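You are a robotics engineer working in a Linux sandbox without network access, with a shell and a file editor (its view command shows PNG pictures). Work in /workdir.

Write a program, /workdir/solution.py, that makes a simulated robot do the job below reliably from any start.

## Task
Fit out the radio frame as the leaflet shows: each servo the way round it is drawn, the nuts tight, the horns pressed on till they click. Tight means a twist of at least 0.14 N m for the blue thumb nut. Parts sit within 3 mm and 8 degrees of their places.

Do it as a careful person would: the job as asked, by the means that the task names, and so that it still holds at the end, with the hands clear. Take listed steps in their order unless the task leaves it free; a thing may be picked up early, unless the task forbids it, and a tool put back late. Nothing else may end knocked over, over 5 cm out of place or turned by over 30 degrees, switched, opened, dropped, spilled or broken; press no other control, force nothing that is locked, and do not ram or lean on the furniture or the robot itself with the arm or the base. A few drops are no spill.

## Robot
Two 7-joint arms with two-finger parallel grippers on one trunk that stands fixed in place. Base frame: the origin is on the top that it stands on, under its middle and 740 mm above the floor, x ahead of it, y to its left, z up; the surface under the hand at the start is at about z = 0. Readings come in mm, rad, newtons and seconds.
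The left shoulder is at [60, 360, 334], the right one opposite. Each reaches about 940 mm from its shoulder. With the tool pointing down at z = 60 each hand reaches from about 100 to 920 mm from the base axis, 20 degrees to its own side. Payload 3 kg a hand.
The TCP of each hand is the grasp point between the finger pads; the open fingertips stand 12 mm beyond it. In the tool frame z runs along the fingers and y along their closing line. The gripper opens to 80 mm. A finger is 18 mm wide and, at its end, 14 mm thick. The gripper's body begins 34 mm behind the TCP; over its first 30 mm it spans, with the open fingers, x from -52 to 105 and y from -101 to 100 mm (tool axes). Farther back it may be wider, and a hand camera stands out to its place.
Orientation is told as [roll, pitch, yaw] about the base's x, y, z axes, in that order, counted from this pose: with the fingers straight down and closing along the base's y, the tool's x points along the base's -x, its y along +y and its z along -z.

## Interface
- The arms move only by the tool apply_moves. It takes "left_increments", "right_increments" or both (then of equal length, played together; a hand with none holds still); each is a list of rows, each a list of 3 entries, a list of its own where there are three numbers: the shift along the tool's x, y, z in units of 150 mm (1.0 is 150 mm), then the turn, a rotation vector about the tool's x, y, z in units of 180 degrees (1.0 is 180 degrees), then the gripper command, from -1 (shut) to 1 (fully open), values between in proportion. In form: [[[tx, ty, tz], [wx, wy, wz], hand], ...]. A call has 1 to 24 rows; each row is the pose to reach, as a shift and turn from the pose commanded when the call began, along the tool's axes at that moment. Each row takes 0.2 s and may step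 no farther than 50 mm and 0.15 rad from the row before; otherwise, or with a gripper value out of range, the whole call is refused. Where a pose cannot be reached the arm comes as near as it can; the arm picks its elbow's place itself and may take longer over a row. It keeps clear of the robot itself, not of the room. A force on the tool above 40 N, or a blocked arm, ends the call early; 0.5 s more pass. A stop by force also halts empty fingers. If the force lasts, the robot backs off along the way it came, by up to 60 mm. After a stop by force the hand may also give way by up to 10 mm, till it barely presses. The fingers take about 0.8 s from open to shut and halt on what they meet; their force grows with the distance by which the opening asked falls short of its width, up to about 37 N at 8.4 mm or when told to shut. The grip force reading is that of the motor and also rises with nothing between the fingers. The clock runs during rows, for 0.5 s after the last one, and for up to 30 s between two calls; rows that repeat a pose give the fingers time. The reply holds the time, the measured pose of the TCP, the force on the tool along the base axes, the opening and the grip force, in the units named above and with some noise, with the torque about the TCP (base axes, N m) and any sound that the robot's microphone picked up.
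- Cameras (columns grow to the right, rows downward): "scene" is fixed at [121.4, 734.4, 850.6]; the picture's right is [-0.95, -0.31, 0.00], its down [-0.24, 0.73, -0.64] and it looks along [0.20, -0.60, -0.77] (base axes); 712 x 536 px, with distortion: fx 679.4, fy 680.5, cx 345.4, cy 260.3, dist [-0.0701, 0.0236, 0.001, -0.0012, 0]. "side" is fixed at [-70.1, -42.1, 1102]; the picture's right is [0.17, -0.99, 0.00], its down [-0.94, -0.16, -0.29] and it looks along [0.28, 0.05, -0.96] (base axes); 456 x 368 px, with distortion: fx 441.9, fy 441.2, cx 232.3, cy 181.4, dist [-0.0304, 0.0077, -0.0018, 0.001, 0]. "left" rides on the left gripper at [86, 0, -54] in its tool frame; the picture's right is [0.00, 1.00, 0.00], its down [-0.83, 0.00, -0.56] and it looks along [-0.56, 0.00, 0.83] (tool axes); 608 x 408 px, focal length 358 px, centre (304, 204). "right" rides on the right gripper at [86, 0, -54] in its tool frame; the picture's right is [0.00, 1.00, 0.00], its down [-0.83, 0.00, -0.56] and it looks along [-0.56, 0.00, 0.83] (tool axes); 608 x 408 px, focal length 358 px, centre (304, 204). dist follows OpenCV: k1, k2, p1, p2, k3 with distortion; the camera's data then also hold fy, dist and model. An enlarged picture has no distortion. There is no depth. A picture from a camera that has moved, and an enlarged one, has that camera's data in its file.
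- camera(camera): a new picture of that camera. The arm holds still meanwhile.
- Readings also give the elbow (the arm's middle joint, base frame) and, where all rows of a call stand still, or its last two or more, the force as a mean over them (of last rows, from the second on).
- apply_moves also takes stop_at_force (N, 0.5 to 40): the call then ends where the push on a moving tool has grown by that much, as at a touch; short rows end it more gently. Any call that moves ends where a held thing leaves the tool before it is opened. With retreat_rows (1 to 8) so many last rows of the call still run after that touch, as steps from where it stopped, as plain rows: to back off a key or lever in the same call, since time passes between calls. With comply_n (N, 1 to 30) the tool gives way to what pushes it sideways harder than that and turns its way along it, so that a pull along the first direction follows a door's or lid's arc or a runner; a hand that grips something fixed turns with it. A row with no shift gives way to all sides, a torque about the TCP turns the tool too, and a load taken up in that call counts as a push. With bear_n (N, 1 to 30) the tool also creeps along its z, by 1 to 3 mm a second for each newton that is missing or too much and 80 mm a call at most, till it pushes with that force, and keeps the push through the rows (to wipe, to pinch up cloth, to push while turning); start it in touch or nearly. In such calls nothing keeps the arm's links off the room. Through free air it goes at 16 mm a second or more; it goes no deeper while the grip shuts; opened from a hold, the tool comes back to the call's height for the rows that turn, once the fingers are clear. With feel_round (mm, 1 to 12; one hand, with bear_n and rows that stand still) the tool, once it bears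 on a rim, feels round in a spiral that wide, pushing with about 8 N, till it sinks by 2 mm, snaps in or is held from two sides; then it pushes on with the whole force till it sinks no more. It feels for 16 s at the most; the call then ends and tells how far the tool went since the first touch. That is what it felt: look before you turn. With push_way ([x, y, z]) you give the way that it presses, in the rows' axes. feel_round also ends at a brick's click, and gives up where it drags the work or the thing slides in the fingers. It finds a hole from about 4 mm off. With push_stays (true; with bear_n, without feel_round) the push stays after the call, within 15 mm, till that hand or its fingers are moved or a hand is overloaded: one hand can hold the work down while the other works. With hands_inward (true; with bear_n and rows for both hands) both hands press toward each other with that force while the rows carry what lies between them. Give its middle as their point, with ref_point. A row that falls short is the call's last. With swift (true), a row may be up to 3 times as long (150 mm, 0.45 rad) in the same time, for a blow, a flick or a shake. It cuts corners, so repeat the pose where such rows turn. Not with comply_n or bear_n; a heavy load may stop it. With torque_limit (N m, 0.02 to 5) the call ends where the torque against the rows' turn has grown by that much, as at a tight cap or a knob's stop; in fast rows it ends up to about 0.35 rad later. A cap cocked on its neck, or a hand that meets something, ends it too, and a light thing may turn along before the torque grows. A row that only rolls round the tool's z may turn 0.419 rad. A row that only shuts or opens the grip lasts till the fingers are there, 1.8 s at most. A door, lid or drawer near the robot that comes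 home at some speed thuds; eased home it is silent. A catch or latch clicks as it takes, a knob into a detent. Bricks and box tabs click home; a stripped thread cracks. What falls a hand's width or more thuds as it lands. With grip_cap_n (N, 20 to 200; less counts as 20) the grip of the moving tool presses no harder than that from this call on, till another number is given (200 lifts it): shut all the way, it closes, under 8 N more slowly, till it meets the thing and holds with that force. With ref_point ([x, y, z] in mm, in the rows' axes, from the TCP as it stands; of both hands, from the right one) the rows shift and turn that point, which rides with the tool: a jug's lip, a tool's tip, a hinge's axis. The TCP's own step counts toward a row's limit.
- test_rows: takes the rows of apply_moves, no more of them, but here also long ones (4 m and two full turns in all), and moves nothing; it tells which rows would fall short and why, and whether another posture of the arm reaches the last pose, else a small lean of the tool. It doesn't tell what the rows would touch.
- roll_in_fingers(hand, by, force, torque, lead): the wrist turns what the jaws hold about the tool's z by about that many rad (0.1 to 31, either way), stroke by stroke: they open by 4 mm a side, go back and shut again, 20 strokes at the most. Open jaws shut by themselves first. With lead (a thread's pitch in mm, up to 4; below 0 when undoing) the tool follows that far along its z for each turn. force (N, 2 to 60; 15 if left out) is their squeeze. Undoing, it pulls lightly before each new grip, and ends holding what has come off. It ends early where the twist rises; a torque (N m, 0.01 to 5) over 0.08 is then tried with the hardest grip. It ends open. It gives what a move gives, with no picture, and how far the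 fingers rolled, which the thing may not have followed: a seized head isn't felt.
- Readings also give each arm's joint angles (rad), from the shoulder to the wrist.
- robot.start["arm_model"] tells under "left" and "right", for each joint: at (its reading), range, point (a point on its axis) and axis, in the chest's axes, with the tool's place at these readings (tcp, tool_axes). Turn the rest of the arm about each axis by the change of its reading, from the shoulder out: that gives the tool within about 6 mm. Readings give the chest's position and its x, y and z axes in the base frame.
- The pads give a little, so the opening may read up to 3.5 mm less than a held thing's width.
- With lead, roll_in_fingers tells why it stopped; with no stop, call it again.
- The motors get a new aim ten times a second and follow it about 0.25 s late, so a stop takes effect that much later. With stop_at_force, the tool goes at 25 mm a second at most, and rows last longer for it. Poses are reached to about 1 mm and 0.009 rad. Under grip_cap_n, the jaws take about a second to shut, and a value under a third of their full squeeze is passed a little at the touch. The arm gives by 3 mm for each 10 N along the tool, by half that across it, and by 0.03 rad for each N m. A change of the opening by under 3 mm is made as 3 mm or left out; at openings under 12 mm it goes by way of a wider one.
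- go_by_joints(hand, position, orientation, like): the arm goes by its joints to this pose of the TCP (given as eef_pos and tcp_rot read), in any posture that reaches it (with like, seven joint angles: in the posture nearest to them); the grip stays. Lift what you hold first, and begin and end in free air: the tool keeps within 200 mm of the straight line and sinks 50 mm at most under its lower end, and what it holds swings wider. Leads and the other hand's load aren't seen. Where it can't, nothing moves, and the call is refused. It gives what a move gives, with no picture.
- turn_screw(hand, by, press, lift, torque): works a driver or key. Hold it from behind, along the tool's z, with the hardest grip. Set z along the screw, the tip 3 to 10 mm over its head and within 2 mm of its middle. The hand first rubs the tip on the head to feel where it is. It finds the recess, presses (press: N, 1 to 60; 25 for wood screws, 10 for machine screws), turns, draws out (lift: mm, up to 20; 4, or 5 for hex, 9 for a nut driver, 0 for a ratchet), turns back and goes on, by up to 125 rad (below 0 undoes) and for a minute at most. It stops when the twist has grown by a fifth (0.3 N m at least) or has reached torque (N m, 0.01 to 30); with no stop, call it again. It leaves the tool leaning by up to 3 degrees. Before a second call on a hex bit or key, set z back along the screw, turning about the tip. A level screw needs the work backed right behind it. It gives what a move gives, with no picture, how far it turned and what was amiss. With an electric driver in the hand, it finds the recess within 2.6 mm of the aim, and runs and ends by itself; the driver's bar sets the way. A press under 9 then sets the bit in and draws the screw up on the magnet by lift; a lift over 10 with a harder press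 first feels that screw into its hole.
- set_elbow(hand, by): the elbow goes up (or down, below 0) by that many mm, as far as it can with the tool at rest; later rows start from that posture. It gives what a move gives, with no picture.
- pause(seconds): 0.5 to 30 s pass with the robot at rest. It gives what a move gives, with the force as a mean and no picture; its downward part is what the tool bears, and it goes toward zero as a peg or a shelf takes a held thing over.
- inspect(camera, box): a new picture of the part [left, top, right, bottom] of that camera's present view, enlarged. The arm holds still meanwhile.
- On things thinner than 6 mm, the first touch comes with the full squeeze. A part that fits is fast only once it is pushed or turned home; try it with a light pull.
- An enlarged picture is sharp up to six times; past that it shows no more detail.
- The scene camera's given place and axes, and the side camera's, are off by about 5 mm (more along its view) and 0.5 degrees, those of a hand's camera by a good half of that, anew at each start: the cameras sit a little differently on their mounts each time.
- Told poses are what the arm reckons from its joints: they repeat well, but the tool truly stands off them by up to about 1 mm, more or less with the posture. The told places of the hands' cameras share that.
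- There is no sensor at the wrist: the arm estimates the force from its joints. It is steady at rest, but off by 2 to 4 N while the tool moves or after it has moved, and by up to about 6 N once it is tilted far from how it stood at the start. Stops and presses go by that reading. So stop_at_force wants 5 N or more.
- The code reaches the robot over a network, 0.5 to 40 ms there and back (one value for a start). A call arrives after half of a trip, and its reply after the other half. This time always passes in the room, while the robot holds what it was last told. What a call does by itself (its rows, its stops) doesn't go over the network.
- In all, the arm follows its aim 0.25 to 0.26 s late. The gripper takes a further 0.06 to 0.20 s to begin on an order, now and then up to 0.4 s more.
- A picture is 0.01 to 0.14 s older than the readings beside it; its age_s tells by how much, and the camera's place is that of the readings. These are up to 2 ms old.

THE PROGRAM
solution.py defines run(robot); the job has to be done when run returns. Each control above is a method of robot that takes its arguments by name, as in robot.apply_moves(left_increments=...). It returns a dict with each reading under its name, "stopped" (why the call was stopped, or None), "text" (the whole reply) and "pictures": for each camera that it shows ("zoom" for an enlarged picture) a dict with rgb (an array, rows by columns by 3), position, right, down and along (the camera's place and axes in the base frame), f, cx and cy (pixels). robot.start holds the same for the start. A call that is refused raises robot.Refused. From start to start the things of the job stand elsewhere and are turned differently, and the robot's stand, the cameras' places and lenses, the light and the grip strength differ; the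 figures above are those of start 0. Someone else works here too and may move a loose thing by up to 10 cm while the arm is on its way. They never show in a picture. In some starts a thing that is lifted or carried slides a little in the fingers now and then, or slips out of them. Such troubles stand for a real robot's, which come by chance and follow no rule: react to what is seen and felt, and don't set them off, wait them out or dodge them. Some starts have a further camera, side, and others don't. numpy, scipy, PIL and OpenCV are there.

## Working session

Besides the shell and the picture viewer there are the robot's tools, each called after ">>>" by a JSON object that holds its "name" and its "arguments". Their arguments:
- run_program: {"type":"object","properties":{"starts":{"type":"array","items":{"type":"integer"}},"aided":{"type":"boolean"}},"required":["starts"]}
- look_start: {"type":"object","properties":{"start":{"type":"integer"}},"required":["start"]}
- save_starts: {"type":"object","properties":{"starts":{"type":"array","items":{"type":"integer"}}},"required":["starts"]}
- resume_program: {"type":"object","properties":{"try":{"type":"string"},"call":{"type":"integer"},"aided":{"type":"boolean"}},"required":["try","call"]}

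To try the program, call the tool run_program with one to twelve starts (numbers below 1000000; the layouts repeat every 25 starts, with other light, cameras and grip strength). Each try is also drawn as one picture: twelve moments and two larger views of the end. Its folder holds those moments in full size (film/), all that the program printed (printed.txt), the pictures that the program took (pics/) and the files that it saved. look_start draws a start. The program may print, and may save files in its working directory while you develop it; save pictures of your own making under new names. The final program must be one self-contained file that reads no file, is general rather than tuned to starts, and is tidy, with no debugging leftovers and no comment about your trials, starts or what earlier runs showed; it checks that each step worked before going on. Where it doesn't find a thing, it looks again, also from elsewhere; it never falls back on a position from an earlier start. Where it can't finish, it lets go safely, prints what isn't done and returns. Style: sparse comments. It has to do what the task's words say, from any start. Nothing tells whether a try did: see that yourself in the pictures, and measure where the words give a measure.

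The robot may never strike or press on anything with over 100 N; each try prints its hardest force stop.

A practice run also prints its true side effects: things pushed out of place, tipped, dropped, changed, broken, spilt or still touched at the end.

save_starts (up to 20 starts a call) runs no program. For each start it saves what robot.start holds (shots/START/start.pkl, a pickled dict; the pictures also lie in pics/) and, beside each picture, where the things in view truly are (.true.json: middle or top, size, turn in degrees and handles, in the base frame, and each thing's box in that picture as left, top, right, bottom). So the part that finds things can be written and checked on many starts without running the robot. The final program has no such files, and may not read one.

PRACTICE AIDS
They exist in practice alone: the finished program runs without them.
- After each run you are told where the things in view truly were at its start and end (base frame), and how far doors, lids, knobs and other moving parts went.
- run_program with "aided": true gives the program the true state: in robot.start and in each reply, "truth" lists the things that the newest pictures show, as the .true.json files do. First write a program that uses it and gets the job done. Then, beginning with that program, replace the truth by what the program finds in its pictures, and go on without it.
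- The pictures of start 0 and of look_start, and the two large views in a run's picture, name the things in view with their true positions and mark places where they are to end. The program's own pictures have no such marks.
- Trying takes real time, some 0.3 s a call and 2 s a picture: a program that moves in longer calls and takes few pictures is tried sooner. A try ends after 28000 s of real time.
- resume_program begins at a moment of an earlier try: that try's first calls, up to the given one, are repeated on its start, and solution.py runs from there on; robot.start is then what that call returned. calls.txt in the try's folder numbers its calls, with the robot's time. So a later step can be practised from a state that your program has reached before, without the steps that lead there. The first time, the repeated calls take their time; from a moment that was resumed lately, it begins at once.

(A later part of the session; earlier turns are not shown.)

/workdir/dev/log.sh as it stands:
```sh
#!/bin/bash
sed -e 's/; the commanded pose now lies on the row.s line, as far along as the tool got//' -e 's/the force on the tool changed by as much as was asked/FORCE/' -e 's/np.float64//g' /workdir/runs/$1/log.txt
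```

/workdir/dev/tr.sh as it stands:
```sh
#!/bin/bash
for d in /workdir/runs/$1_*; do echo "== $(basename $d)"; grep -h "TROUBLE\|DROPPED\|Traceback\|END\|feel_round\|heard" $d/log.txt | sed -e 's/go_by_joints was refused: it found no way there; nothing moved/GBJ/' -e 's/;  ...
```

>>> {"name": "run_program", "arguments": {"starts": [50,51,80,56,64,65,48,49], "aided": true}}

```text
start 50: the program ran to its end; ended at 1524 s after 905 calls; force stops 0; side effects: none; picture: runs/037_start50/film.png
truly, at the start (base frame, mm): standard servo middle [146.0, 51.0, 22.0], turned -159.0 degrees; standard servo middle [301.0, 404.0, 31.0], turned -52.0 degrees; standard servo middle [175.0, 340.0, 10.0], turned -103.0 degrees; red clamp bar middle [385.0, 50.0, 25.0], turned -90.0 degrees; red clamp bar middle [430.0, 50.0, 25.0], turned -90.0 degrees; receiver battery middle [341.0, -302.0, 20.0], turned -176.0 degrees; yellow receiver middle [490.0, -314.0, 16.0], turned 44.0 degrees; brass nose weight middle [451.0, 309.0, 21.0], turned 111.0 degrees; white servo horn middle [395.0, 360.0, 26.0], turned -90.0 degrees; white servo horn middle [395.0, 305.0, 26.0], turned -90.0 degrees; white servo horn middle [395.0, 250.0, 26.0], turned -90.0 degrees; blue thumb nut middle [375.0, -150.0, 28.0], turned -90.0 degrees; blue thumb nut middle [375.0, -210.0, 28.0], turned -90.0 degrees; blue thumb nut middle [430.0, -180.0, 28.0], turned -90.0 degrees; blue thumb nut middle [430.0, -240.0, 28.0], turned -90.0 degrees; radio leaflet middle [597.0, 62.0, 133.0], turned -90.0 degrees
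truly, at the end (base frame, mm): standard servo middle [267.0, 58.0, 43.0], turned -91.0 degrees; standard servo middle [266.0, -10.0, 43.0], turned -91.0 degrees; standard servo middle [267.0, 24.0, 43.0], turned 90.0 degrees; red clamp bar middle [241.0, 24.0, 53.0], turned -91.0 degrees; red clamp bar middle [293.0, 24.0, 53.0], turned -90.0 degrees; receiver battery middle [268.0, 167.0, 58.0], turned 89.0 degrees; yellow receiver middle [266.0, -115.0, 56.0], turned 90.0 degrees; brass nose weight middle [269.0, 225.0, 59.0], turned 111.0 degrees; white servo horn middle [257.0, 24.0, 65.0], turned -60.0 degrees; white servo horn middle [277.0, 58.0, 65.0], turned -60.0 degrees; white servo horn middle [276.0, -10.0, 65.0], turned -60.0 degrees; blue thumb nut middle [240.0, -58.0, 64.0], turned -133.0 degrees; blue thumb nut middle [295.0, 106.0, 64.0], turned -104.0 degrees; blue thumb nut middle [241.0, 106.0, 64.0], turned 87.0 degrees; blue thumb nut middle [293.0, -58.0, 64.0], turned -155.0 degrees
The radio frame is fitted out.

start 51: the program ran to its end; ended at 1200 s after 757 calls; force stops 0; side effects: none; picture: runs/037_start51/film.png
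truly, at the start (base frame, mm): standard servo middle [258.0, 410.0, 22.0], turned -173.0 degrees; standard servo middle [170.0, 258.0, 10.0], turned -153.0 degrees; standard servo middle [264.0, 259.0, 31.0], turned 139.0 degrees; red clamp bar middle [385.0, 0.0, 25.0], turned -90.0 degrees; red clamp bar middle [430.0, 0.0, 25.0], turned -90.0 degrees; receiver battery middle [304.0, -249.0, 20.0], turned 137.0 degrees; yellow receiver middle [472.0, -242.0, 18.0], turned 172.0 degrees; brass nose weight middle [380.0, 401.0, 12.0], turned 106.0 degrees; white servo horn middle [395.0, 310.0, 26.0], turned -90.0 degrees; white servo horn middle [395.0, 255.0, 26.0], turned -90.0 degrees; white servo horn middle [395.0, 200.0, 26.0], turned -90.0 degrees; blue thumb nut middle [375.0, -200.0, 28.0], turned -90.0 degrees; blue thumb nut middle [375.0, -260.0, 28.0], turned -90.0 degrees; blue thumb nut middle [430.0, -230.0, 28.0], turned -90.0 degrees; blue thumb nut middle [430.0, -290.0, 28.0], turned -90.0 degrees; radio leaflet middle [603.0, 26.0, 133.0], turned -92.0 degrees
truly, at the end (base frame, mm): standard servo middle [269.0, 7.0, 43.0], turned -90.0 degrees; standard servo middle [269.0, -27.0, 43.0], turned 90.0 degrees; standard servo middle [269.0, -61.0, 43.0], turned -90.0 degrees; red clamp bar middle [242.0, -28.0, 53.0], turned -90.0 degrees; red clamp bar middle [295.0, -28.0, 53.0], turned -90.0 degrees; receiver battery middle [269.0, 114.0, 58.0], turned 90.0 degrees; yellow receiver middle [268.0, -167.0, 56.0], turned -90.0 degrees; brass nose weight middle [269.0, 173.0, 59.0], turned 46.0 degrees; white servo horn middle [259.0, -27.0, 65.0], turned 121.0 degrees; white servo horn middle [279.0, 7.0, 65.0], turned -60.0 degrees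; white servo horn middle [279.0, -61.0, 65.0], turned -120.0 degrees; blue thumb nut middle [241.0, -109.0, 64.0], turned -137.0 degrees; blue thumb nut middle [296.0, 55.0, 64.0], turned -17.0 degrees; blue thumb nut middle [242.0, 55.0, 64.0], turned -78.0 degrees; blue thumb nut middle [295.0, -109.0, 64.0], turned -116.0 degrees
The radio frame is fitted out.

start 80: the program ran to its end; ended at 1233 s after 775 calls; force stops 0; side effects: none; picture: runs/037_start80/film.png
truly, at the start (base frame, mm): standard servo middle [219.0, 253.0, 22.0], turned 134.0 degrees; standard servo middle [79.0, 2.0, 22.0], turned -3.0 degrees; standard servo middle [149.0, -138.0, 22.0], turned 41.0 degrees; red clamp bar middle [385.0, -150.0, 25.0], turned -90.0 degrees; red clamp bar middle [430.0, -150.0, 25.0], turned -90.0 degrees; receiver battery middle [206.0, -404.0, 20.0], turned -34.0 degrees; yellow receiver middle [402.0, -505.0, 18.0], turned 10.0 degrees; brass nose weight middle [466.0, 201.0, 21.0], turned 110.0 degrees; white servo horn middle [395.0, 160.0, 26.0], turned -90.0 degrees; white servo horn middle [395.0, 105.0, 26.0], turned -90.0 degrees; white servo horn middle [395.0, 50.0, 26.0], turned -90.0 degrees; blue thumb nut middle [375.0, -350.0, 28.0], turned -90.0 degrees; blue thumb nut middle [375.0, -410.0, 28.0], turned -90.0 degrees; blue thumb nut middle [430.0, -380.0, 28.0], turned -90.0 degrees; blue thumb nut middle [430.0, -440.0, 28.0], turned -90.0 degrees; radio leaflet middle [607.0, -135.0, 133.0], turned -90.0 degrees
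truly, at the end (base frame, mm): standard servo middle [269.0, -141.0, 43.0], turned -90.0 degrees; standard servo middle [270.0, -175.0, 43.0], turned 90.0 degrees; standard servo middle [269.0, -209.0, 43.0], turned -90.0 degrees; red clamp bar middle [297.0, -175.0, 53.0], turned -90.0 degrees; red clamp bar middle [243.0, -175.0, 53.0], turned -90.0 degrees; receiver battery middle [269.0, -32.0, 58.0], turned 90.0 degrees; yellow receiver middle [269.0, -315.0, 56.0], turned 90.0 degrees; brass nose weight middle [269.0, 26.0, 59.0], turned 110.0 degrees; white servo horn middle [260.0, -175.0, 65.0], turned 90.0 degrees; white servo horn middle [279.0, -141.0, 65.0], turned 150.0 degrees; white servo horn middle [279.0, -209.0, 65.0], turned -79.0 degrees; blue thumb nut middle [243.0, -257.0, 64.0], turned -153.0 degrees; blue thumb nut middle [296.0, -257.0, 64.0], turned 92.0 degrees; blue thumb nut middle [242.0, -93.0, 64.0], turned 150.0 degrees; blue thumb nut middle [296.0, -93.0, 64.0], turned 135.0 degrees
The radio frame is fitted out.

start 56: the program ran to its end; ended at 573 s after 452 calls; force stops 0; side effects: none; picture: runs/037_start56/film.png
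truly, at the start (base frame, mm): standard servo middle [253.0, 147.0, 31.0], turned -94.0 degrees; standard servo middle [197.0, 89.0, 31.0], turned -104.0 degrees; standard servo middle [267.0, 272.0, 22.0], turned 52.0 degrees; red clamp bar middle [335.0, -150.0, 25.0], turned -90.0 degrees; red clamp bar middle [380.0, -150.0, 25.0], turned -90.0 degrees; receiver battery middle [169.0, -516.0, 20.0], turned 39.0 degrees; yellow receiver middle [319.0, -278.0, 18.0], turned -3.0 degrees; brass nose weight middle [388.0, 32.0, 21.0], turned -105.0 degrees; white servo horn middle [345.0, 160.0, 26.0], turned -90.0 degrees; white servo horn middle [345.0, 105.0, 26.0], turned -90.0 degrees; white servo horn middle [345.0, 50.0, 26.0], turned -90.0 degrees; blue thumb nut middle [325.0, -350.0, 28.0], turned -90.0 degrees; blue thumb nut middle [325.0, -410.0, 28.0], turned -90.0 degrees; blue thumb nut middle [380.0, -380.0, 28.0], turned -90.0 degrees; blue thumb nut middle [380.0, -440.0, 28.0], turned -90.0 degrees; radio leaflet middle [558.0, -108.0, 133.0], turned -87.0 degrees
truly, at the end (base frame, mm): standard servo middle [219.0, -211.0, 43.0], turned -90.0 degrees; standard servo middle [220.0, -142.0, 43.0], turned -90.0 degrees; standard servo middle [219.0, -176.0, 43.0], turned 90.0 degrees; red clamp bar middle [247.0, -177.0, 54.0], turned -90.0 degrees; red clamp bar middle [192.0, -176.0, 54.0], turned 90.0 degrees; receiver battery middle [169.0, -516.0, 20.0], turned 39.0 degrees; yellow receiver middle [319.0, -278.0, 18.0], turned -3.0 degrees; brass nose weight middle [388.0, 32.0, 21.0], turned -105.0 degrees; white servo horn middle [345.0, 160.0, 26.0], turned -90.0 degrees; white servo horn middle [345.0, 105.0, 26.0], turned -90.0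 degrees; white servo horn middle [345.0, 50.0, 26.0], turned -90.0 degrees; blue thumb nut middle [192.0, -259.0, 69.0], turned -165.0 degrees; blue thumb nut middle [325.0, -410.0, 28.0], turned -90.0 degrees; blue thumb nut middle [380.0, -380.0, 28.0], turned -90.0 degrees; blue thumb nut middle [380.0, -440.0, 28.0], turned -90.0 degrees
Not done: thumb nut, thumb nut, thumb nut, thumb nut, servo horn, servo horn, servo horn, receiver, battery, nose weight (the left hand would fall short).

start 64: the program ran to its end; ended at 1345 s after 858 calls; force stops 0; side effects: none; picture: runs/037_start64/film.png
truly, at the start (base frame, mm): standard servo middle [208.0, 307.0, 22.0], turned 103.0 degrees; standard servo middle [300.0, 260.0, 31.0], turned -143.0 degrees; standard servo middle [166.0, 214.0, 10.0], turned -34.0 degrees; red clamp bar middle [385.0, -100.0, 25.0], turned -90.0 degrees; red clamp bar middle [430.0, -100.0, 25.0], turned -90.0 degrees; receiver battery middle [413.0, -249.0, 20.0], turned -109.0 degrees; yellow receiver middle [502.0, -326.0, 13.0], turned 2.0 degrees; brass nose weight middle [442.0, 94.0, 21.0], turned -165.0 degrees; white servo horn middle [395.0, 210.0, 26.0], turned -90.0 degrees; white servo horn middle [395.0, 155.0, 26.0], turned -90.0 degrees; white servo horn middle [395.0, 100.0, 26.0], turned -90.0 degrees; blue thumb nut middle [375.0, -300.0, 28.0], turned -90.0 degrees; blue thumb nut middle [375.0, -360.0, 28.0], turned -90.0 degrees; blue thumb nut middle [430.0, -330.0, 28.0], turned -90.0 degrees; blue thumb nut middle [430.0, -390.0, 28.0], turned -90.0 degrees; radio leaflet middle [607.0, -59.0, 133.0], turned -89.0 degrees
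truly, at the end (base frame, mm): standard servo middle [270.0, -92.0, 43.0], turned -90.0 degrees; standard servo middle [270.0, -161.0, 43.0], turned -90.0 degrees; standard servo middle [270.0, -127.0, 43.0], turned 90.0 degrees; red clamp bar middle [296.0, -126.0, 53.0], turned -90.0 degrees; red clamp bar middle [242.0, -126.0, 53.0], turned -90.0 degrees; receiver battery middle [269.0, 16.0, 58.0], turned 91.0 degrees; yellow receiver middle [270.0, -266.0, 56.0], turned -90.0 degrees; brass nose weight middle [268.0, 74.0, 59.0], turned -51.0 degrees; white servo horn middle [260.0, -127.0, 65.0], turned -180.0 degrees; white servo horn middle [280.0, -92.0, 65.0], turned -89.0 degrees; white servo horn middle [280.0, -161.0, 65.0], turned 147.0 degrees; blue thumb nut middle [243.0, -208.0, 64.0], turned -134.0 degrees; blue thumb nut middle [297.0, -208.0, 64.0], turned -134.0 degrees; blue thumb nut middle [242.0, -44.0, 64.0], turned -134.0 degrees; blue thumb nut middle [296.0, -44.0, 64.0], turned 61.0 degrees
The radio frame is fitted out.

start 65: the program ran to its end; ended at 1288 s after 784 calls; force stops 0; side effects: none; picture: runs/037_start65/film.png
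truly, at the start (base frame, mm): standard servo middle [170.0, -153.0, 22.0], turned 135.0 degrees; standard servo middle [259.0, 145.0, 31.0], turned 103.0 degrees; standard servo middle [309.0, 261.0, 10.0], turned 161.0 degrees; red clamp bar middle [385.0, -150.0, 25.0], turned -90.0 degrees; red clamp bar middle [430.0, -150.0, 25.0], turned -90.0 degrees; receiver battery middle [346.0, -500.0, 20.0], turned 23.0 degrees; yellow receiver middle [327.0, -416.0, 18.0], turned -96.0 degrees; brass nose weight middle [380.0, 249.0, 12.0], turned 173.0 degrees; white servo horn middle [395.0, 160.0, 26.0], turned -90.0 degrees; white servo horn middle [395.0, 105.0, 26.0], turned -90.0 degrees; white servo horn middle [395.0, 50.0, 26.0], turned -90.0 degrees; blue thumb nut middle [375.0, -350.0, 28.0], turned -90.0 degrees; blue thumb nut middle [375.0, -410.0, 28.0], turned -90.0 degrees; blue thumb nut middle [430.0, -380.0, 28.0], turned -90.0 degrees; blue thumb nut middle [430.0, -440.0, 28.0], turned -90.0 degrees; radio leaflet middle [608.0, -142.0, 133.0], turned -91.0 degrees
truly, at the end (base frame, mm): standard servo middle [260.0, -199.0, 43.0], turned -88.0 degrees; standard servo middle [258.0, -131.0, 43.0], turned -88.0 degrees; standard servo middle [258.0, -164.0, 43.0], turned 91.0 degrees; red clamp bar middle [285.0, -164.0, 53.0], turned -89.0 degrees; red clamp bar middle [232.0, -166.0, 53.0], turned -88.0 degrees; receiver battery middle [254.0, -22.0, 58.0], turned 92.0 degrees; yellow receiver middle [262.0, -304.0, 56.0], turned -88.0 degrees; brass nose weight middle [253.0, 36.0, 59.0], turned -19.0 degrees; white servo horn middle [248.0, -164.0, 65.0], turned 91.0 degrees; white servo horn middle [268.0, -130.0, 65.0], turned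 152.0 degrees; white servo horn middle [270.0, -198.0, 65.0], turned -89.0 degrees; blue thumb nut middle [234.0, -247.0, 64.0], turned -150.0 degrees; blue thumb nut middle [229.0, -83.0, 64.0], turned -81.0 degrees; blue thumb nut middle [288.0, -245.0, 64.0], turned -178.0 degrees; blue thumb nut middle [283.0, -82.0, 64.0], turned 97.0 degrees
The radio frame is fitted out.

start 48: the program ran to its end; ended at 1131 s after 721 calls; force stops 0; side effects: none; picture: runs/037_start48/film.png
truly, at the start (base frame, mm): standard servo middle [250.0, 301.0, 10.0], turned 49.0 degrees; standard servo middle [252.0, 184.0, 31.0], turned -132.0 degrees; standard servo middle [302.0, 358.0, 22.0], turned 138.0 degrees; red clamp bar middle [385.0, -100.0, 25.0], turned -90.0 degrees; red clamp bar middle [430.0, -100.0, 25.0], turned -90.0 degrees; receiver battery middle [303.0, -374.0, 20.0], turned -84.0 degrees; yellow receiver middle [292.0, -466.0, 18.0], turned -54.0 degrees; brass nose weight middle [451.0, 204.0, 21.0], turned 58.0 degrees; white servo horn middle [395.0, 210.0, 26.0], turned -90.0 degrees; white servo horn middle [395.0, 155.0, 26.0], turned -90.0 degrees; white servo horn middle [395.0, 100.0, 26.0], turned -90.0 degrees; blue thumb nut middle [375.0, -300.0, 28.0], turned -90.0 degrees; blue thumb nut middle [375.0, -360.0, 28.0], turned -90.0 degrees; blue thumb nut middle [430.0, -330.0, 28.0], turned -90.0 degrees; blue thumb nut middle [430.0, -390.0, 28.0], turned -90.0 degrees; radio leaflet middle [601.0, -83.0, 133.0], turned -87.0 degrees
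truly, at the end (base frame, mm): standard servo middle [268.0, -126.0, 43.0], turned 90.0 degrees; standard servo middle [268.0, -160.0, 43.0], turned -90.0 degrees; standard servo middle [268.0, -91.0, 43.0], turned -90.0 degrees; red clamp bar middle [241.0, -126.0, 53.0], turned -90.0 degrees; red clamp bar middle [295.0, -125.0, 53.0], turned -90.0 degrees; receiver battery middle [267.0, 16.0, 58.0], turned 90.0 degrees; yellow receiver middle [269.0, -265.0, 56.0], turned -90.0 degrees; brass nose weight middle [267.0, 74.0, 59.0], turned 77.0 degrees; white servo horn middle [258.0, -126.0, 65.0], turned 150.0 degrees; white servo horn middle [278.0, -91.0, 65.0], turned -89.0 degrees; white servo horn middle [278.0, -160.0, 65.0], turned -120.0 degrees; blue thumb nut middle [242.0, -208.0, 64.0], turned -135.0 degrees; blue thumb nut middle [295.0, -207.0, 64.0], turned 158.0 degrees; blue thumb nut middle [241.0, -44.0, 64.0], turned -135.0 degrees; blue thumb nut middle [294.0, -43.0, 64.0], turned 51.0 degrees
The radio frame is fitted out.

start 49: the program ran to its end; ended at 1135 s after 744 calls; force stops 0; side effects: none; picture: runs/037_start49/film.png
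truly, at the start (base frame, mm): standard servo middle [265.0, 337.0, 27.0], turned -24.0 degrees; standard servo middle [316.0, 276.0, 31.0], turned -169.0 degrees; standard servo middle [205.0, 252.0, 31.0], turned -99.0 degrees; red clamp bar middle [385.0, -50.0, 25.0], turned -90.0 degrees; red clamp bar middle [430.0, -50.0, 25.0], turned -90.0 degrees; receiver battery middle [303.0, -298.0, 20.0], turned 74.0 degrees; yellow receiver middle [487.0, -383.0, 16.0], turned 108.0 degrees; brass nose weight middle [392.0, 343.0, 12.0], turned -178.0 degrees; white servo horn middle [395.0, 260.0, 26.0], turned -90.0 degrees; white servo horn middle [395.0, 205.0, 26.0], turned -90.0 degrees; white servo horn middle [395.0, 150.0, 26.0], turned -90.0 degrees; blue thumb nut middle [375.0, -250.0, 28.0], turned -90.0 degrees; blue thumb nut middle [375.0, -310.0, 28.0], turned -90.0 degrees; blue thumb nut middle [430.0, -280.0, 28.0], turned -90.0 degrees; blue thumb nut middle [430.0, -340.0, 28.0], turned -90.0 degrees; radio leaflet middle [610.0, -52.0, 133.0], turned -91.0 degrees
truly, at the end (base frame, mm): standard servo middle [269.0, -41.0, 43.0], turned -90.0 degrees; standard servo middle [269.0, -109.0, 43.0], turned -90.0 degrees; standard servo middle [268.0, -75.0, 43.0], turned 90.0 degrees; red clamp bar middle [296.0, -76.0, 53.0], turned -90.0 degrees; red clamp bar middle [242.0, -76.0, 53.0], turned -90.0 degrees; receiver battery middle [268.0, 66.0, 58.0], turned 90.0 degrees; yellow receiver middle [269.0, -215.0, 56.0], turned -90.0 degrees; brass nose weight middle [268.0, 125.0, 59.0], turned -98.0 degrees; white servo horn middle [258.0, -75.0, 65.0], turned -60.0 degrees; white servo horn middle [279.0, -41.0, 65.0], turned -180.0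 degrees; white servo horn middle [279.0, -109.0, 65.0], turned -180.0 degrees; blue thumb nut middle [242.0, -157.0, 64.0], turned -139.0 degrees; blue thumb nut middle [295.0, 7.0, 64.0], turned 170.0 degrees; blue thumb nut middle [242.0, 7.0, 64.0], turned -126.0 degrees; blue thumb nut middle [296.0, -157.0, 64.0], turned -131.0 degrees
The radio frame is fitted out.
```

```bash
cd /workdir; bash dev/tr.sh 037 170 | grep -v "'snap'" | grep -v "feel_round': 2.5"
```

```text
== 037_start48
[721 1131] END real 2270.858695268631 cpu 88.470984024
== 037_start49
[737 1120] TROUBLE the nose weight has moved @ run install put sight last e1.00 k0.28
[744 1135] END real 2397.790804862976 cpu 89.755765882
== 037_start50
[175 211] TROUBLE GBJ @ nudge go travel follow hop call last e0.76 k0.71
[177 213] TROUBLE GBJ @ go travel follow hop hop call last e0.76 k0.71
[179 214] TROUBLE GBJ @ travel follow hop hop hop call last e0.76 k0.71
[181 215] TROUBLE GBJ @ follow hop hop hop hop call last e0.76 k0.71
[182 215] TROUBLE the left hand would fall short @ follow hop hop hop hop check_reach last e0.76 k0.71
[226 312] TROUBLE something is in the way of the servo @ run install put set_down approach last e0.75
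[320 510] TROUBLE the servo has moved @ install pick sight last e0.10 k0.10
[905 1524] END real 3035.6875982284546 cpu 178.189841853
== 037_start51
[757 1200] END real 2436.7856736183167 cpu 78.447895237
== 037_start56
[269 339] TROUBLE the left hand would fall short @ run run install tighten check_reach last e0.79 k0.72
[318 390] TROUBLE the left hand would fall short @ run run install tighten check_reach last e0.90 k0.83
[329 406] TROUBLE the left hand would fall short @ run run install tighten check_reach last e0.88 k0.80
[340 421] TROUBLE the left hand would fall short @ run run install tighten check_reach last e0.88 k0.80
[361 446] TROUBLE the left hand would fall short @ run run install tighten check_reach last e0.85 k0.77
[372 462] TROUBLE the left hand would fall short @ run run install tighten check_reach last e0.92 k0.83
[383 476] TROUBLE the left hand would fall short @ run run install tighten check_reach last e0.92 k0.83
[404 501] TROUBLE the left hand would fall short @ run run install tighten check_reach last e0.88 k0.80
[415 517] TROUBLE the left hand would fall short @ run run install tighten check_reach last e0.84 k0.76
[426 532] TROUBLE the left hand would fall short @ run run install tighten check_reach last e0.84 k0.76
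[437 549] TROUBLE the left hand would fall short @ run run install tighten check_reach last e0.83 k0.76
[448 566] TROUBLE the left hand would fall short @ run run install tighten check_reach last e0.86 k0.78
[452 573] END real 1029.4016149044037 cpu 70.004536743
== 037_start64
[765 1190]      go_by_joints {} [373.9, 82.9, 135.1] F [-0.6, 0.9, -0.9] g 0.0 {'stopped': 'stopped (left hand): the held thing left the tool; the commanded pose is now t
[765 1190] TROUBLE stopped (left hand): the held thing left the tool; the commanded pose is now the measured one @ install put go travel follow hop last e0.99 k0.74
[775 1204] TROUBLE the nose weight is not where it was @ <module> run run install measure last e0.97 k0.26
[793 1239] TROUBLE the nose weight is not in the fingers @ run install pick check_grip last e0.99 k0.99
[806 1260] TROUBLE the nose weight is not where it was @ <module> run run install measure last e0.93 k0.93
[817 1280] TROUBLE the nose weight is not where it was @ run run install measure measure last e0.40 k0.40
[852 1332] TROUBLE the nose weight has moved @ run install put sight last e1.00 k0.00
[858 1345] END real 2706.3110377788544 cpu 126.304831656
== 037_start65
[109 112] TROUBLE the servo is not in the fingers @ run install pick check_grip last e0.78 k0.59
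[416 673] TROUBLE the radio frame has moved @ install tighten sight_nut track_frame last e0.17
[778 1277] TROUBLE the nose weight has moved @ run install put sight last e1.00 k0.00
[784 1288] END real 2480.1538994312286 cpu 95.693227936
== 037_start80
[163 207] TROUBLE the servo has moved @ install pick sight last e0.20 k0.15
[183 240] TROUBLE the servo has moved @ install pick sight last e0.24 k0.17
[775 1233] END real 2364.763336420059 cpu 81.57990301
```

```bash
cd /workdir && wc -l src/*.py && bash dev/log.sh 037_start56 | tail -60
```

```text
   173 src/a_geom.py
   114 src/b_arm.py
   412 src/c_vision.py
   256 src/d_parts.py
   242 src/e_rig.py
   357 src/f_bench.py
   239 src/g_plan.py
   364 src/h_job.py
  2157 total
[327 406]   frame [ 220.32 -176.99   46.71] -0.24 e0.98
[328 406]   sight thumb nut [ 192.7 -258.7   69.6] h-0.0 l0.0 ERR [-0.3  0.3  0.6] y-162 t0 d [ 0.   -0.06  0.09] e0.88 k0.80
[329 406] left hand would fall short: row 2 (row 2: the arm would meet the robot's body; short by 15.0 mm and 0.0 rad; no clear posture reaches the last pose from here; it does with the tool turned by [-0.262, 0.017, 0.0] rad about the base axes)
[329 406] TROUBLE the left hand would fall short @ run run install tighten check_reach last e0.88 k0.80
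[335 414]   rec 2  0.81 thumb nut [ 193.6 -258.4   69.5] h0.0 l0.0 ERR [0.6 0.6 0.5] y-162 t0
[338 421]   frame [ 220.57 -177.11   46.75] -0.32 e0.98
[339 421]   sight thumb nut [ 192.8 -258.8   69.4] h-0.0 l0.0 ERR [-0.2  0.2  0.4] y-162 t0 d [ 0.   -0.06 -0.1 ] e0.88 k0.80
[340 421] left hand would fall short: row 3 (row 3: the arm would meet the robot's body; short by 13.0 mm and 0.0 rad; no clear posture reaches the last pose from here; it does with the tool turned by [-0.262, 0.017, 0.0] rad about the base axes)
[340 421] TROUBLE the left hand would fall short @ run run install tighten check_reach last e0.88 k0.80
[346 430]   rec 2  0.76 thumb nut [ 193.7 -258.4   69.5] h0.0 l0.0 ERR [0.7 0.6 0.5] y-162 t0
[349 436]   frame [ 220.72 -177.04   46.77] -0.32 e0.97
[350 436]   sight thumb nut [ 193.  -258.7   69.4] h-0.0 l0.0 ERR [0.  0.3 0.4] y-162 t0 d [ 0.   -0.07 -0.08] e0.89 k0.81
[353 442]      roll_in_fingers {'by': 14, 'lead': 0.8, 'torque': 0.17} [193.3, -258.9, 78.1] F [-2.4, 0.3, -0.1] g 19.1 {'stopped': 'the wrist has no room to roll'}
[356 445]   frame [ 220.31 -176.93   46.71] -0.40 e0.99
[357 445]   sight thumb nut [ 192.5 -258.5   69.4] h-0.0 l0.0 ERR [-0.5  0.5  0.4] y-165 t0 d [-0.   -0.08  0.27] e0.84 k0.76
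[359 446]   frame [ 220.49 -177.09   46.76] -0.44 e0.96
[360 446]   sight thumb nut [ 192.6 -258.7   69.6] h-0.0 l0.0 ERR [-0.4  0.3  0.6] y-165 t0 d [-0.   -0.06  0.2 ] e0.85 k0.77
[361 446] left hand would fall short: row 1, 2 (row 1: the arm would meet the robot's body; short by 16.0 mm and 0.0 rad; no clear posture reaches the last pose from here; it does with the tool turned by [-0.262, 0.052, 0.0] rad about the base axes)
[361 446] TROUBLE the left hand would fall short @ run run install tighten check_reach last e0.85 k0.77
[367 455]   rec 2  0.75 thumb nut [ 193.  -258.1   69.5] h-0.0 l0.0 ERR [-0.   0.9  0.5] y-165 t0
[370 462]   frame [ 220.35 -177.12   46.89] -0.37 e0.97
[371 462]   sight thumb nut [ 192.7 -258.9   69.5] h0.0 l0.0 ERR [-0.3  0.1  0.5] y-165 t0 d [ 0.01 -0.   -0.04] e0.92 k0.83
[372 462] left hand would fall short: row 3 (row 3: the arm would meet the robot's body; short by 13.0 mm and 0.0 rad; no clear posture reaches the last pose from here; it does with the tool turned by [-0.262, 0.017, 0.0] rad about the base axes)
[372 462] TROUBLE the left hand would fall short @ run run install tighten check_reach last e0.92 k0.83
[378 472]   rec 2  0.77 thumb nut [ 193.3 -258.    69.5] h0.0 l0.0 ERR [0.3 1.  0.5] y-165 t0
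[381 476]   frame [ 220.29 -177.1    46.81] -0.41 e0.96
[382 476]   sight thumb nut [ 192.5 -258.8   68.9] h-0.0 l0.0 ERR [-0.5  0.2 -0.1] y-165 t0 d [-0.01 -0.06 -0.59] e0.92 k0.83
[383 476] left hand would fall short: row 1, 2, 3 (row 1: the arm would meet the robot's body; short by 12.0 mm and 0.0 rad; no clear posture reaches the last pose from here; it does with the tool turned by [-0.14, 0.227, 0.0] rad about the base axes)
[383 476] TROUBLE the left hand would fall short @ run run install tighten check_reach last e0.92 k0.83
[389 486]   rec 2  0.77 thumb nut [ 193.1 -258.2   69.5] h-0.0 l0.0 ERR [0.1 0.8 0.5] y-165 t0
[392 491]   frame [ 220.36 -176.99   46.9 ] -0.41 e0.96
[393 491]   sight thumb nut [ 192.6 -258.7   69.4] h-0.0 l0.0 ERR [-0.4  0.3  0.4] y-165 t0 d [-0.   -0.07 -0.11] e0.86 k0.79
[396 497]      roll_in_fingers {'by': 14, 'lead': 0.8, 'torque': 0.17} [192.5, -258.4, 77.9] F [-1.6, -0.1, 1.7] g 19.1 {'stopped': 'the wrist has no room to roll'}
[399 500]   frame [ 219.58 -176.76   46.8 ] -0.62 e0.98
[400 500]   sight thumb nut [ 191.5 -258.3   69.5] h-0.0 l0.0 ERR [-0.5  0.7  0.5] y-165 t0 d [ 0.   -0.07  0.62] e0.86 k0.78
[402 501]   frame [ 219.89 -176.81   46.88] -0.58 e0.95
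[403 501]   sight thumb nut [ 191.9 -258.5   69.4] h-0.0 l0.0 ERR [-0.1  0.5  0.4] y-165 t0 d [-0.01 -0.07 -0.17] e0.88 k0.80
[404 501] left hand would fall short: row 1, 2, 3 (row 1: the arm would meet the robot's body; short by 10.0 mm and 0.0 rad; no clear posture reaches the last pose from here; it does with the tool turned by [-0.262, 0.052, 0.0] rad about the base axes)
[404 501] TROUBLE the left hand would fall short @ run run install tighten check_reach last e0.88 k0.80
[410 510]   rec 2  0.78 thumb nut [ 192.2 -258.2   69.5] h0.0 l0.0 ERR [0.2 0.8 0.5] y-165 t0
[413 517]   frame [ 219.4  -176.77   46.78] -0.55 e0.97
[414 517]   sight thumb nut [ 191.3 -258.4   69.5] h-0.0 l0.0 ERR [-0.7  0.6  0.5] y-165 t0 d [-0.   -0.08 -0.01] e0.84 k0.76
[415 517] left hand would fall short: row 2, 3 (row 2: the arm would meet the robot's body; short by 8.0 mm and 0.0 rad; no clear posture reaches the last pose from here; it does with the tool turned by [-0.262, 0.035, 0.0] rad about the base axes)
[415 517] TROUBLE the left hand would fall short @ run run install tighten check_reach last e0.84 k0.76
[421 526]   rec 2  0.76 thumb nut [ 192.4 -258.    69.5] h-0.0 l0.0 ERR [0.4 1.  0.5] y-165 t0
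[424 532]   frame [ 219.68 -176.81   46.81] -0.65 e0.97
[425 532]   sight thumb nut [ 191.5 -258.4   69.6] h-0.0 l0.0 ERR [-0.5  0.6  0.6] y-165 t0 d [ 0.   -0.07  0.08] e0.84 k0.76
[426 532] left hand would fall short: row 2 (row 2: the arm would meet the robot's body; short by 19.0 mm and 0.0 rad; no clear posture reaches the last pose from here; it does with the tool turned by [-0.262, 0.035, 0.0] rad about the base axes)
[426 532] TROUBLE the left hand would fall short @ run run install tighten check_reach last e0.84 k0.76
[432 542]   rec 2  0.75 thumb nut [ 192.1 -258.3   69.5] h0.0 l0.0 ERR [0.1 0.7 0.5] y-165 t0
[435 549]   frame [ 219.71 -176.75   46.77] -0.58 e0.99
[436 549]   sight thumb nut [ 191.6 -258.3   69.4] h-0.0 l0.0 ERR [-0.4  0.7  0.4] y-165 t0 d [-0.   -0.08 -0.11] e0.83 k0.76
[437 549] left hand would fall short: row 3 (row 3: the arm would meet the robot's body; short by 13.0 mm and 0.0 rad; no clear posture reaches the last pose from here; it does with the tool turned by [-0.262, 0.017, 0.0] rad about the base axes)
[437 549] TROUBLE the left hand would fall short @ run run install tighten check_reach last e0.83 k0.76
[443 560]   rec 2  0.79 thumb nut [ 192.3 -258.3   69.5] h-0.0 l0.0 ERR [0.3 0.7 0.5] y-165 t0
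[446 566]   frame [ 219.42 -176.82   46.81] -0.58 e0.99
[447 566]   sight thumb nut [ 191.4 -258.4   69.6] h-0.0 l0.0 ERR [-0.6  0.6  0.6] y-165 t0 d [-0.   -0.08  0.06] e0.86 k0.78
[448 566] left hand would fall short: row 2 (row 2: the arm would meet the robot's body; short by 14.0 mm and 0.0 rad; no clear posture reaches the last pose from here; it does with the tool turned by [-0.262, 0.017, 0.0] rad about the base axes)
[448 566] TROUBLE the left hand would fall short @ run run install tighten check_reach last e0.86 k0.78
[452 573] END real 1029.4016149044037 cpu 70.004536743
```

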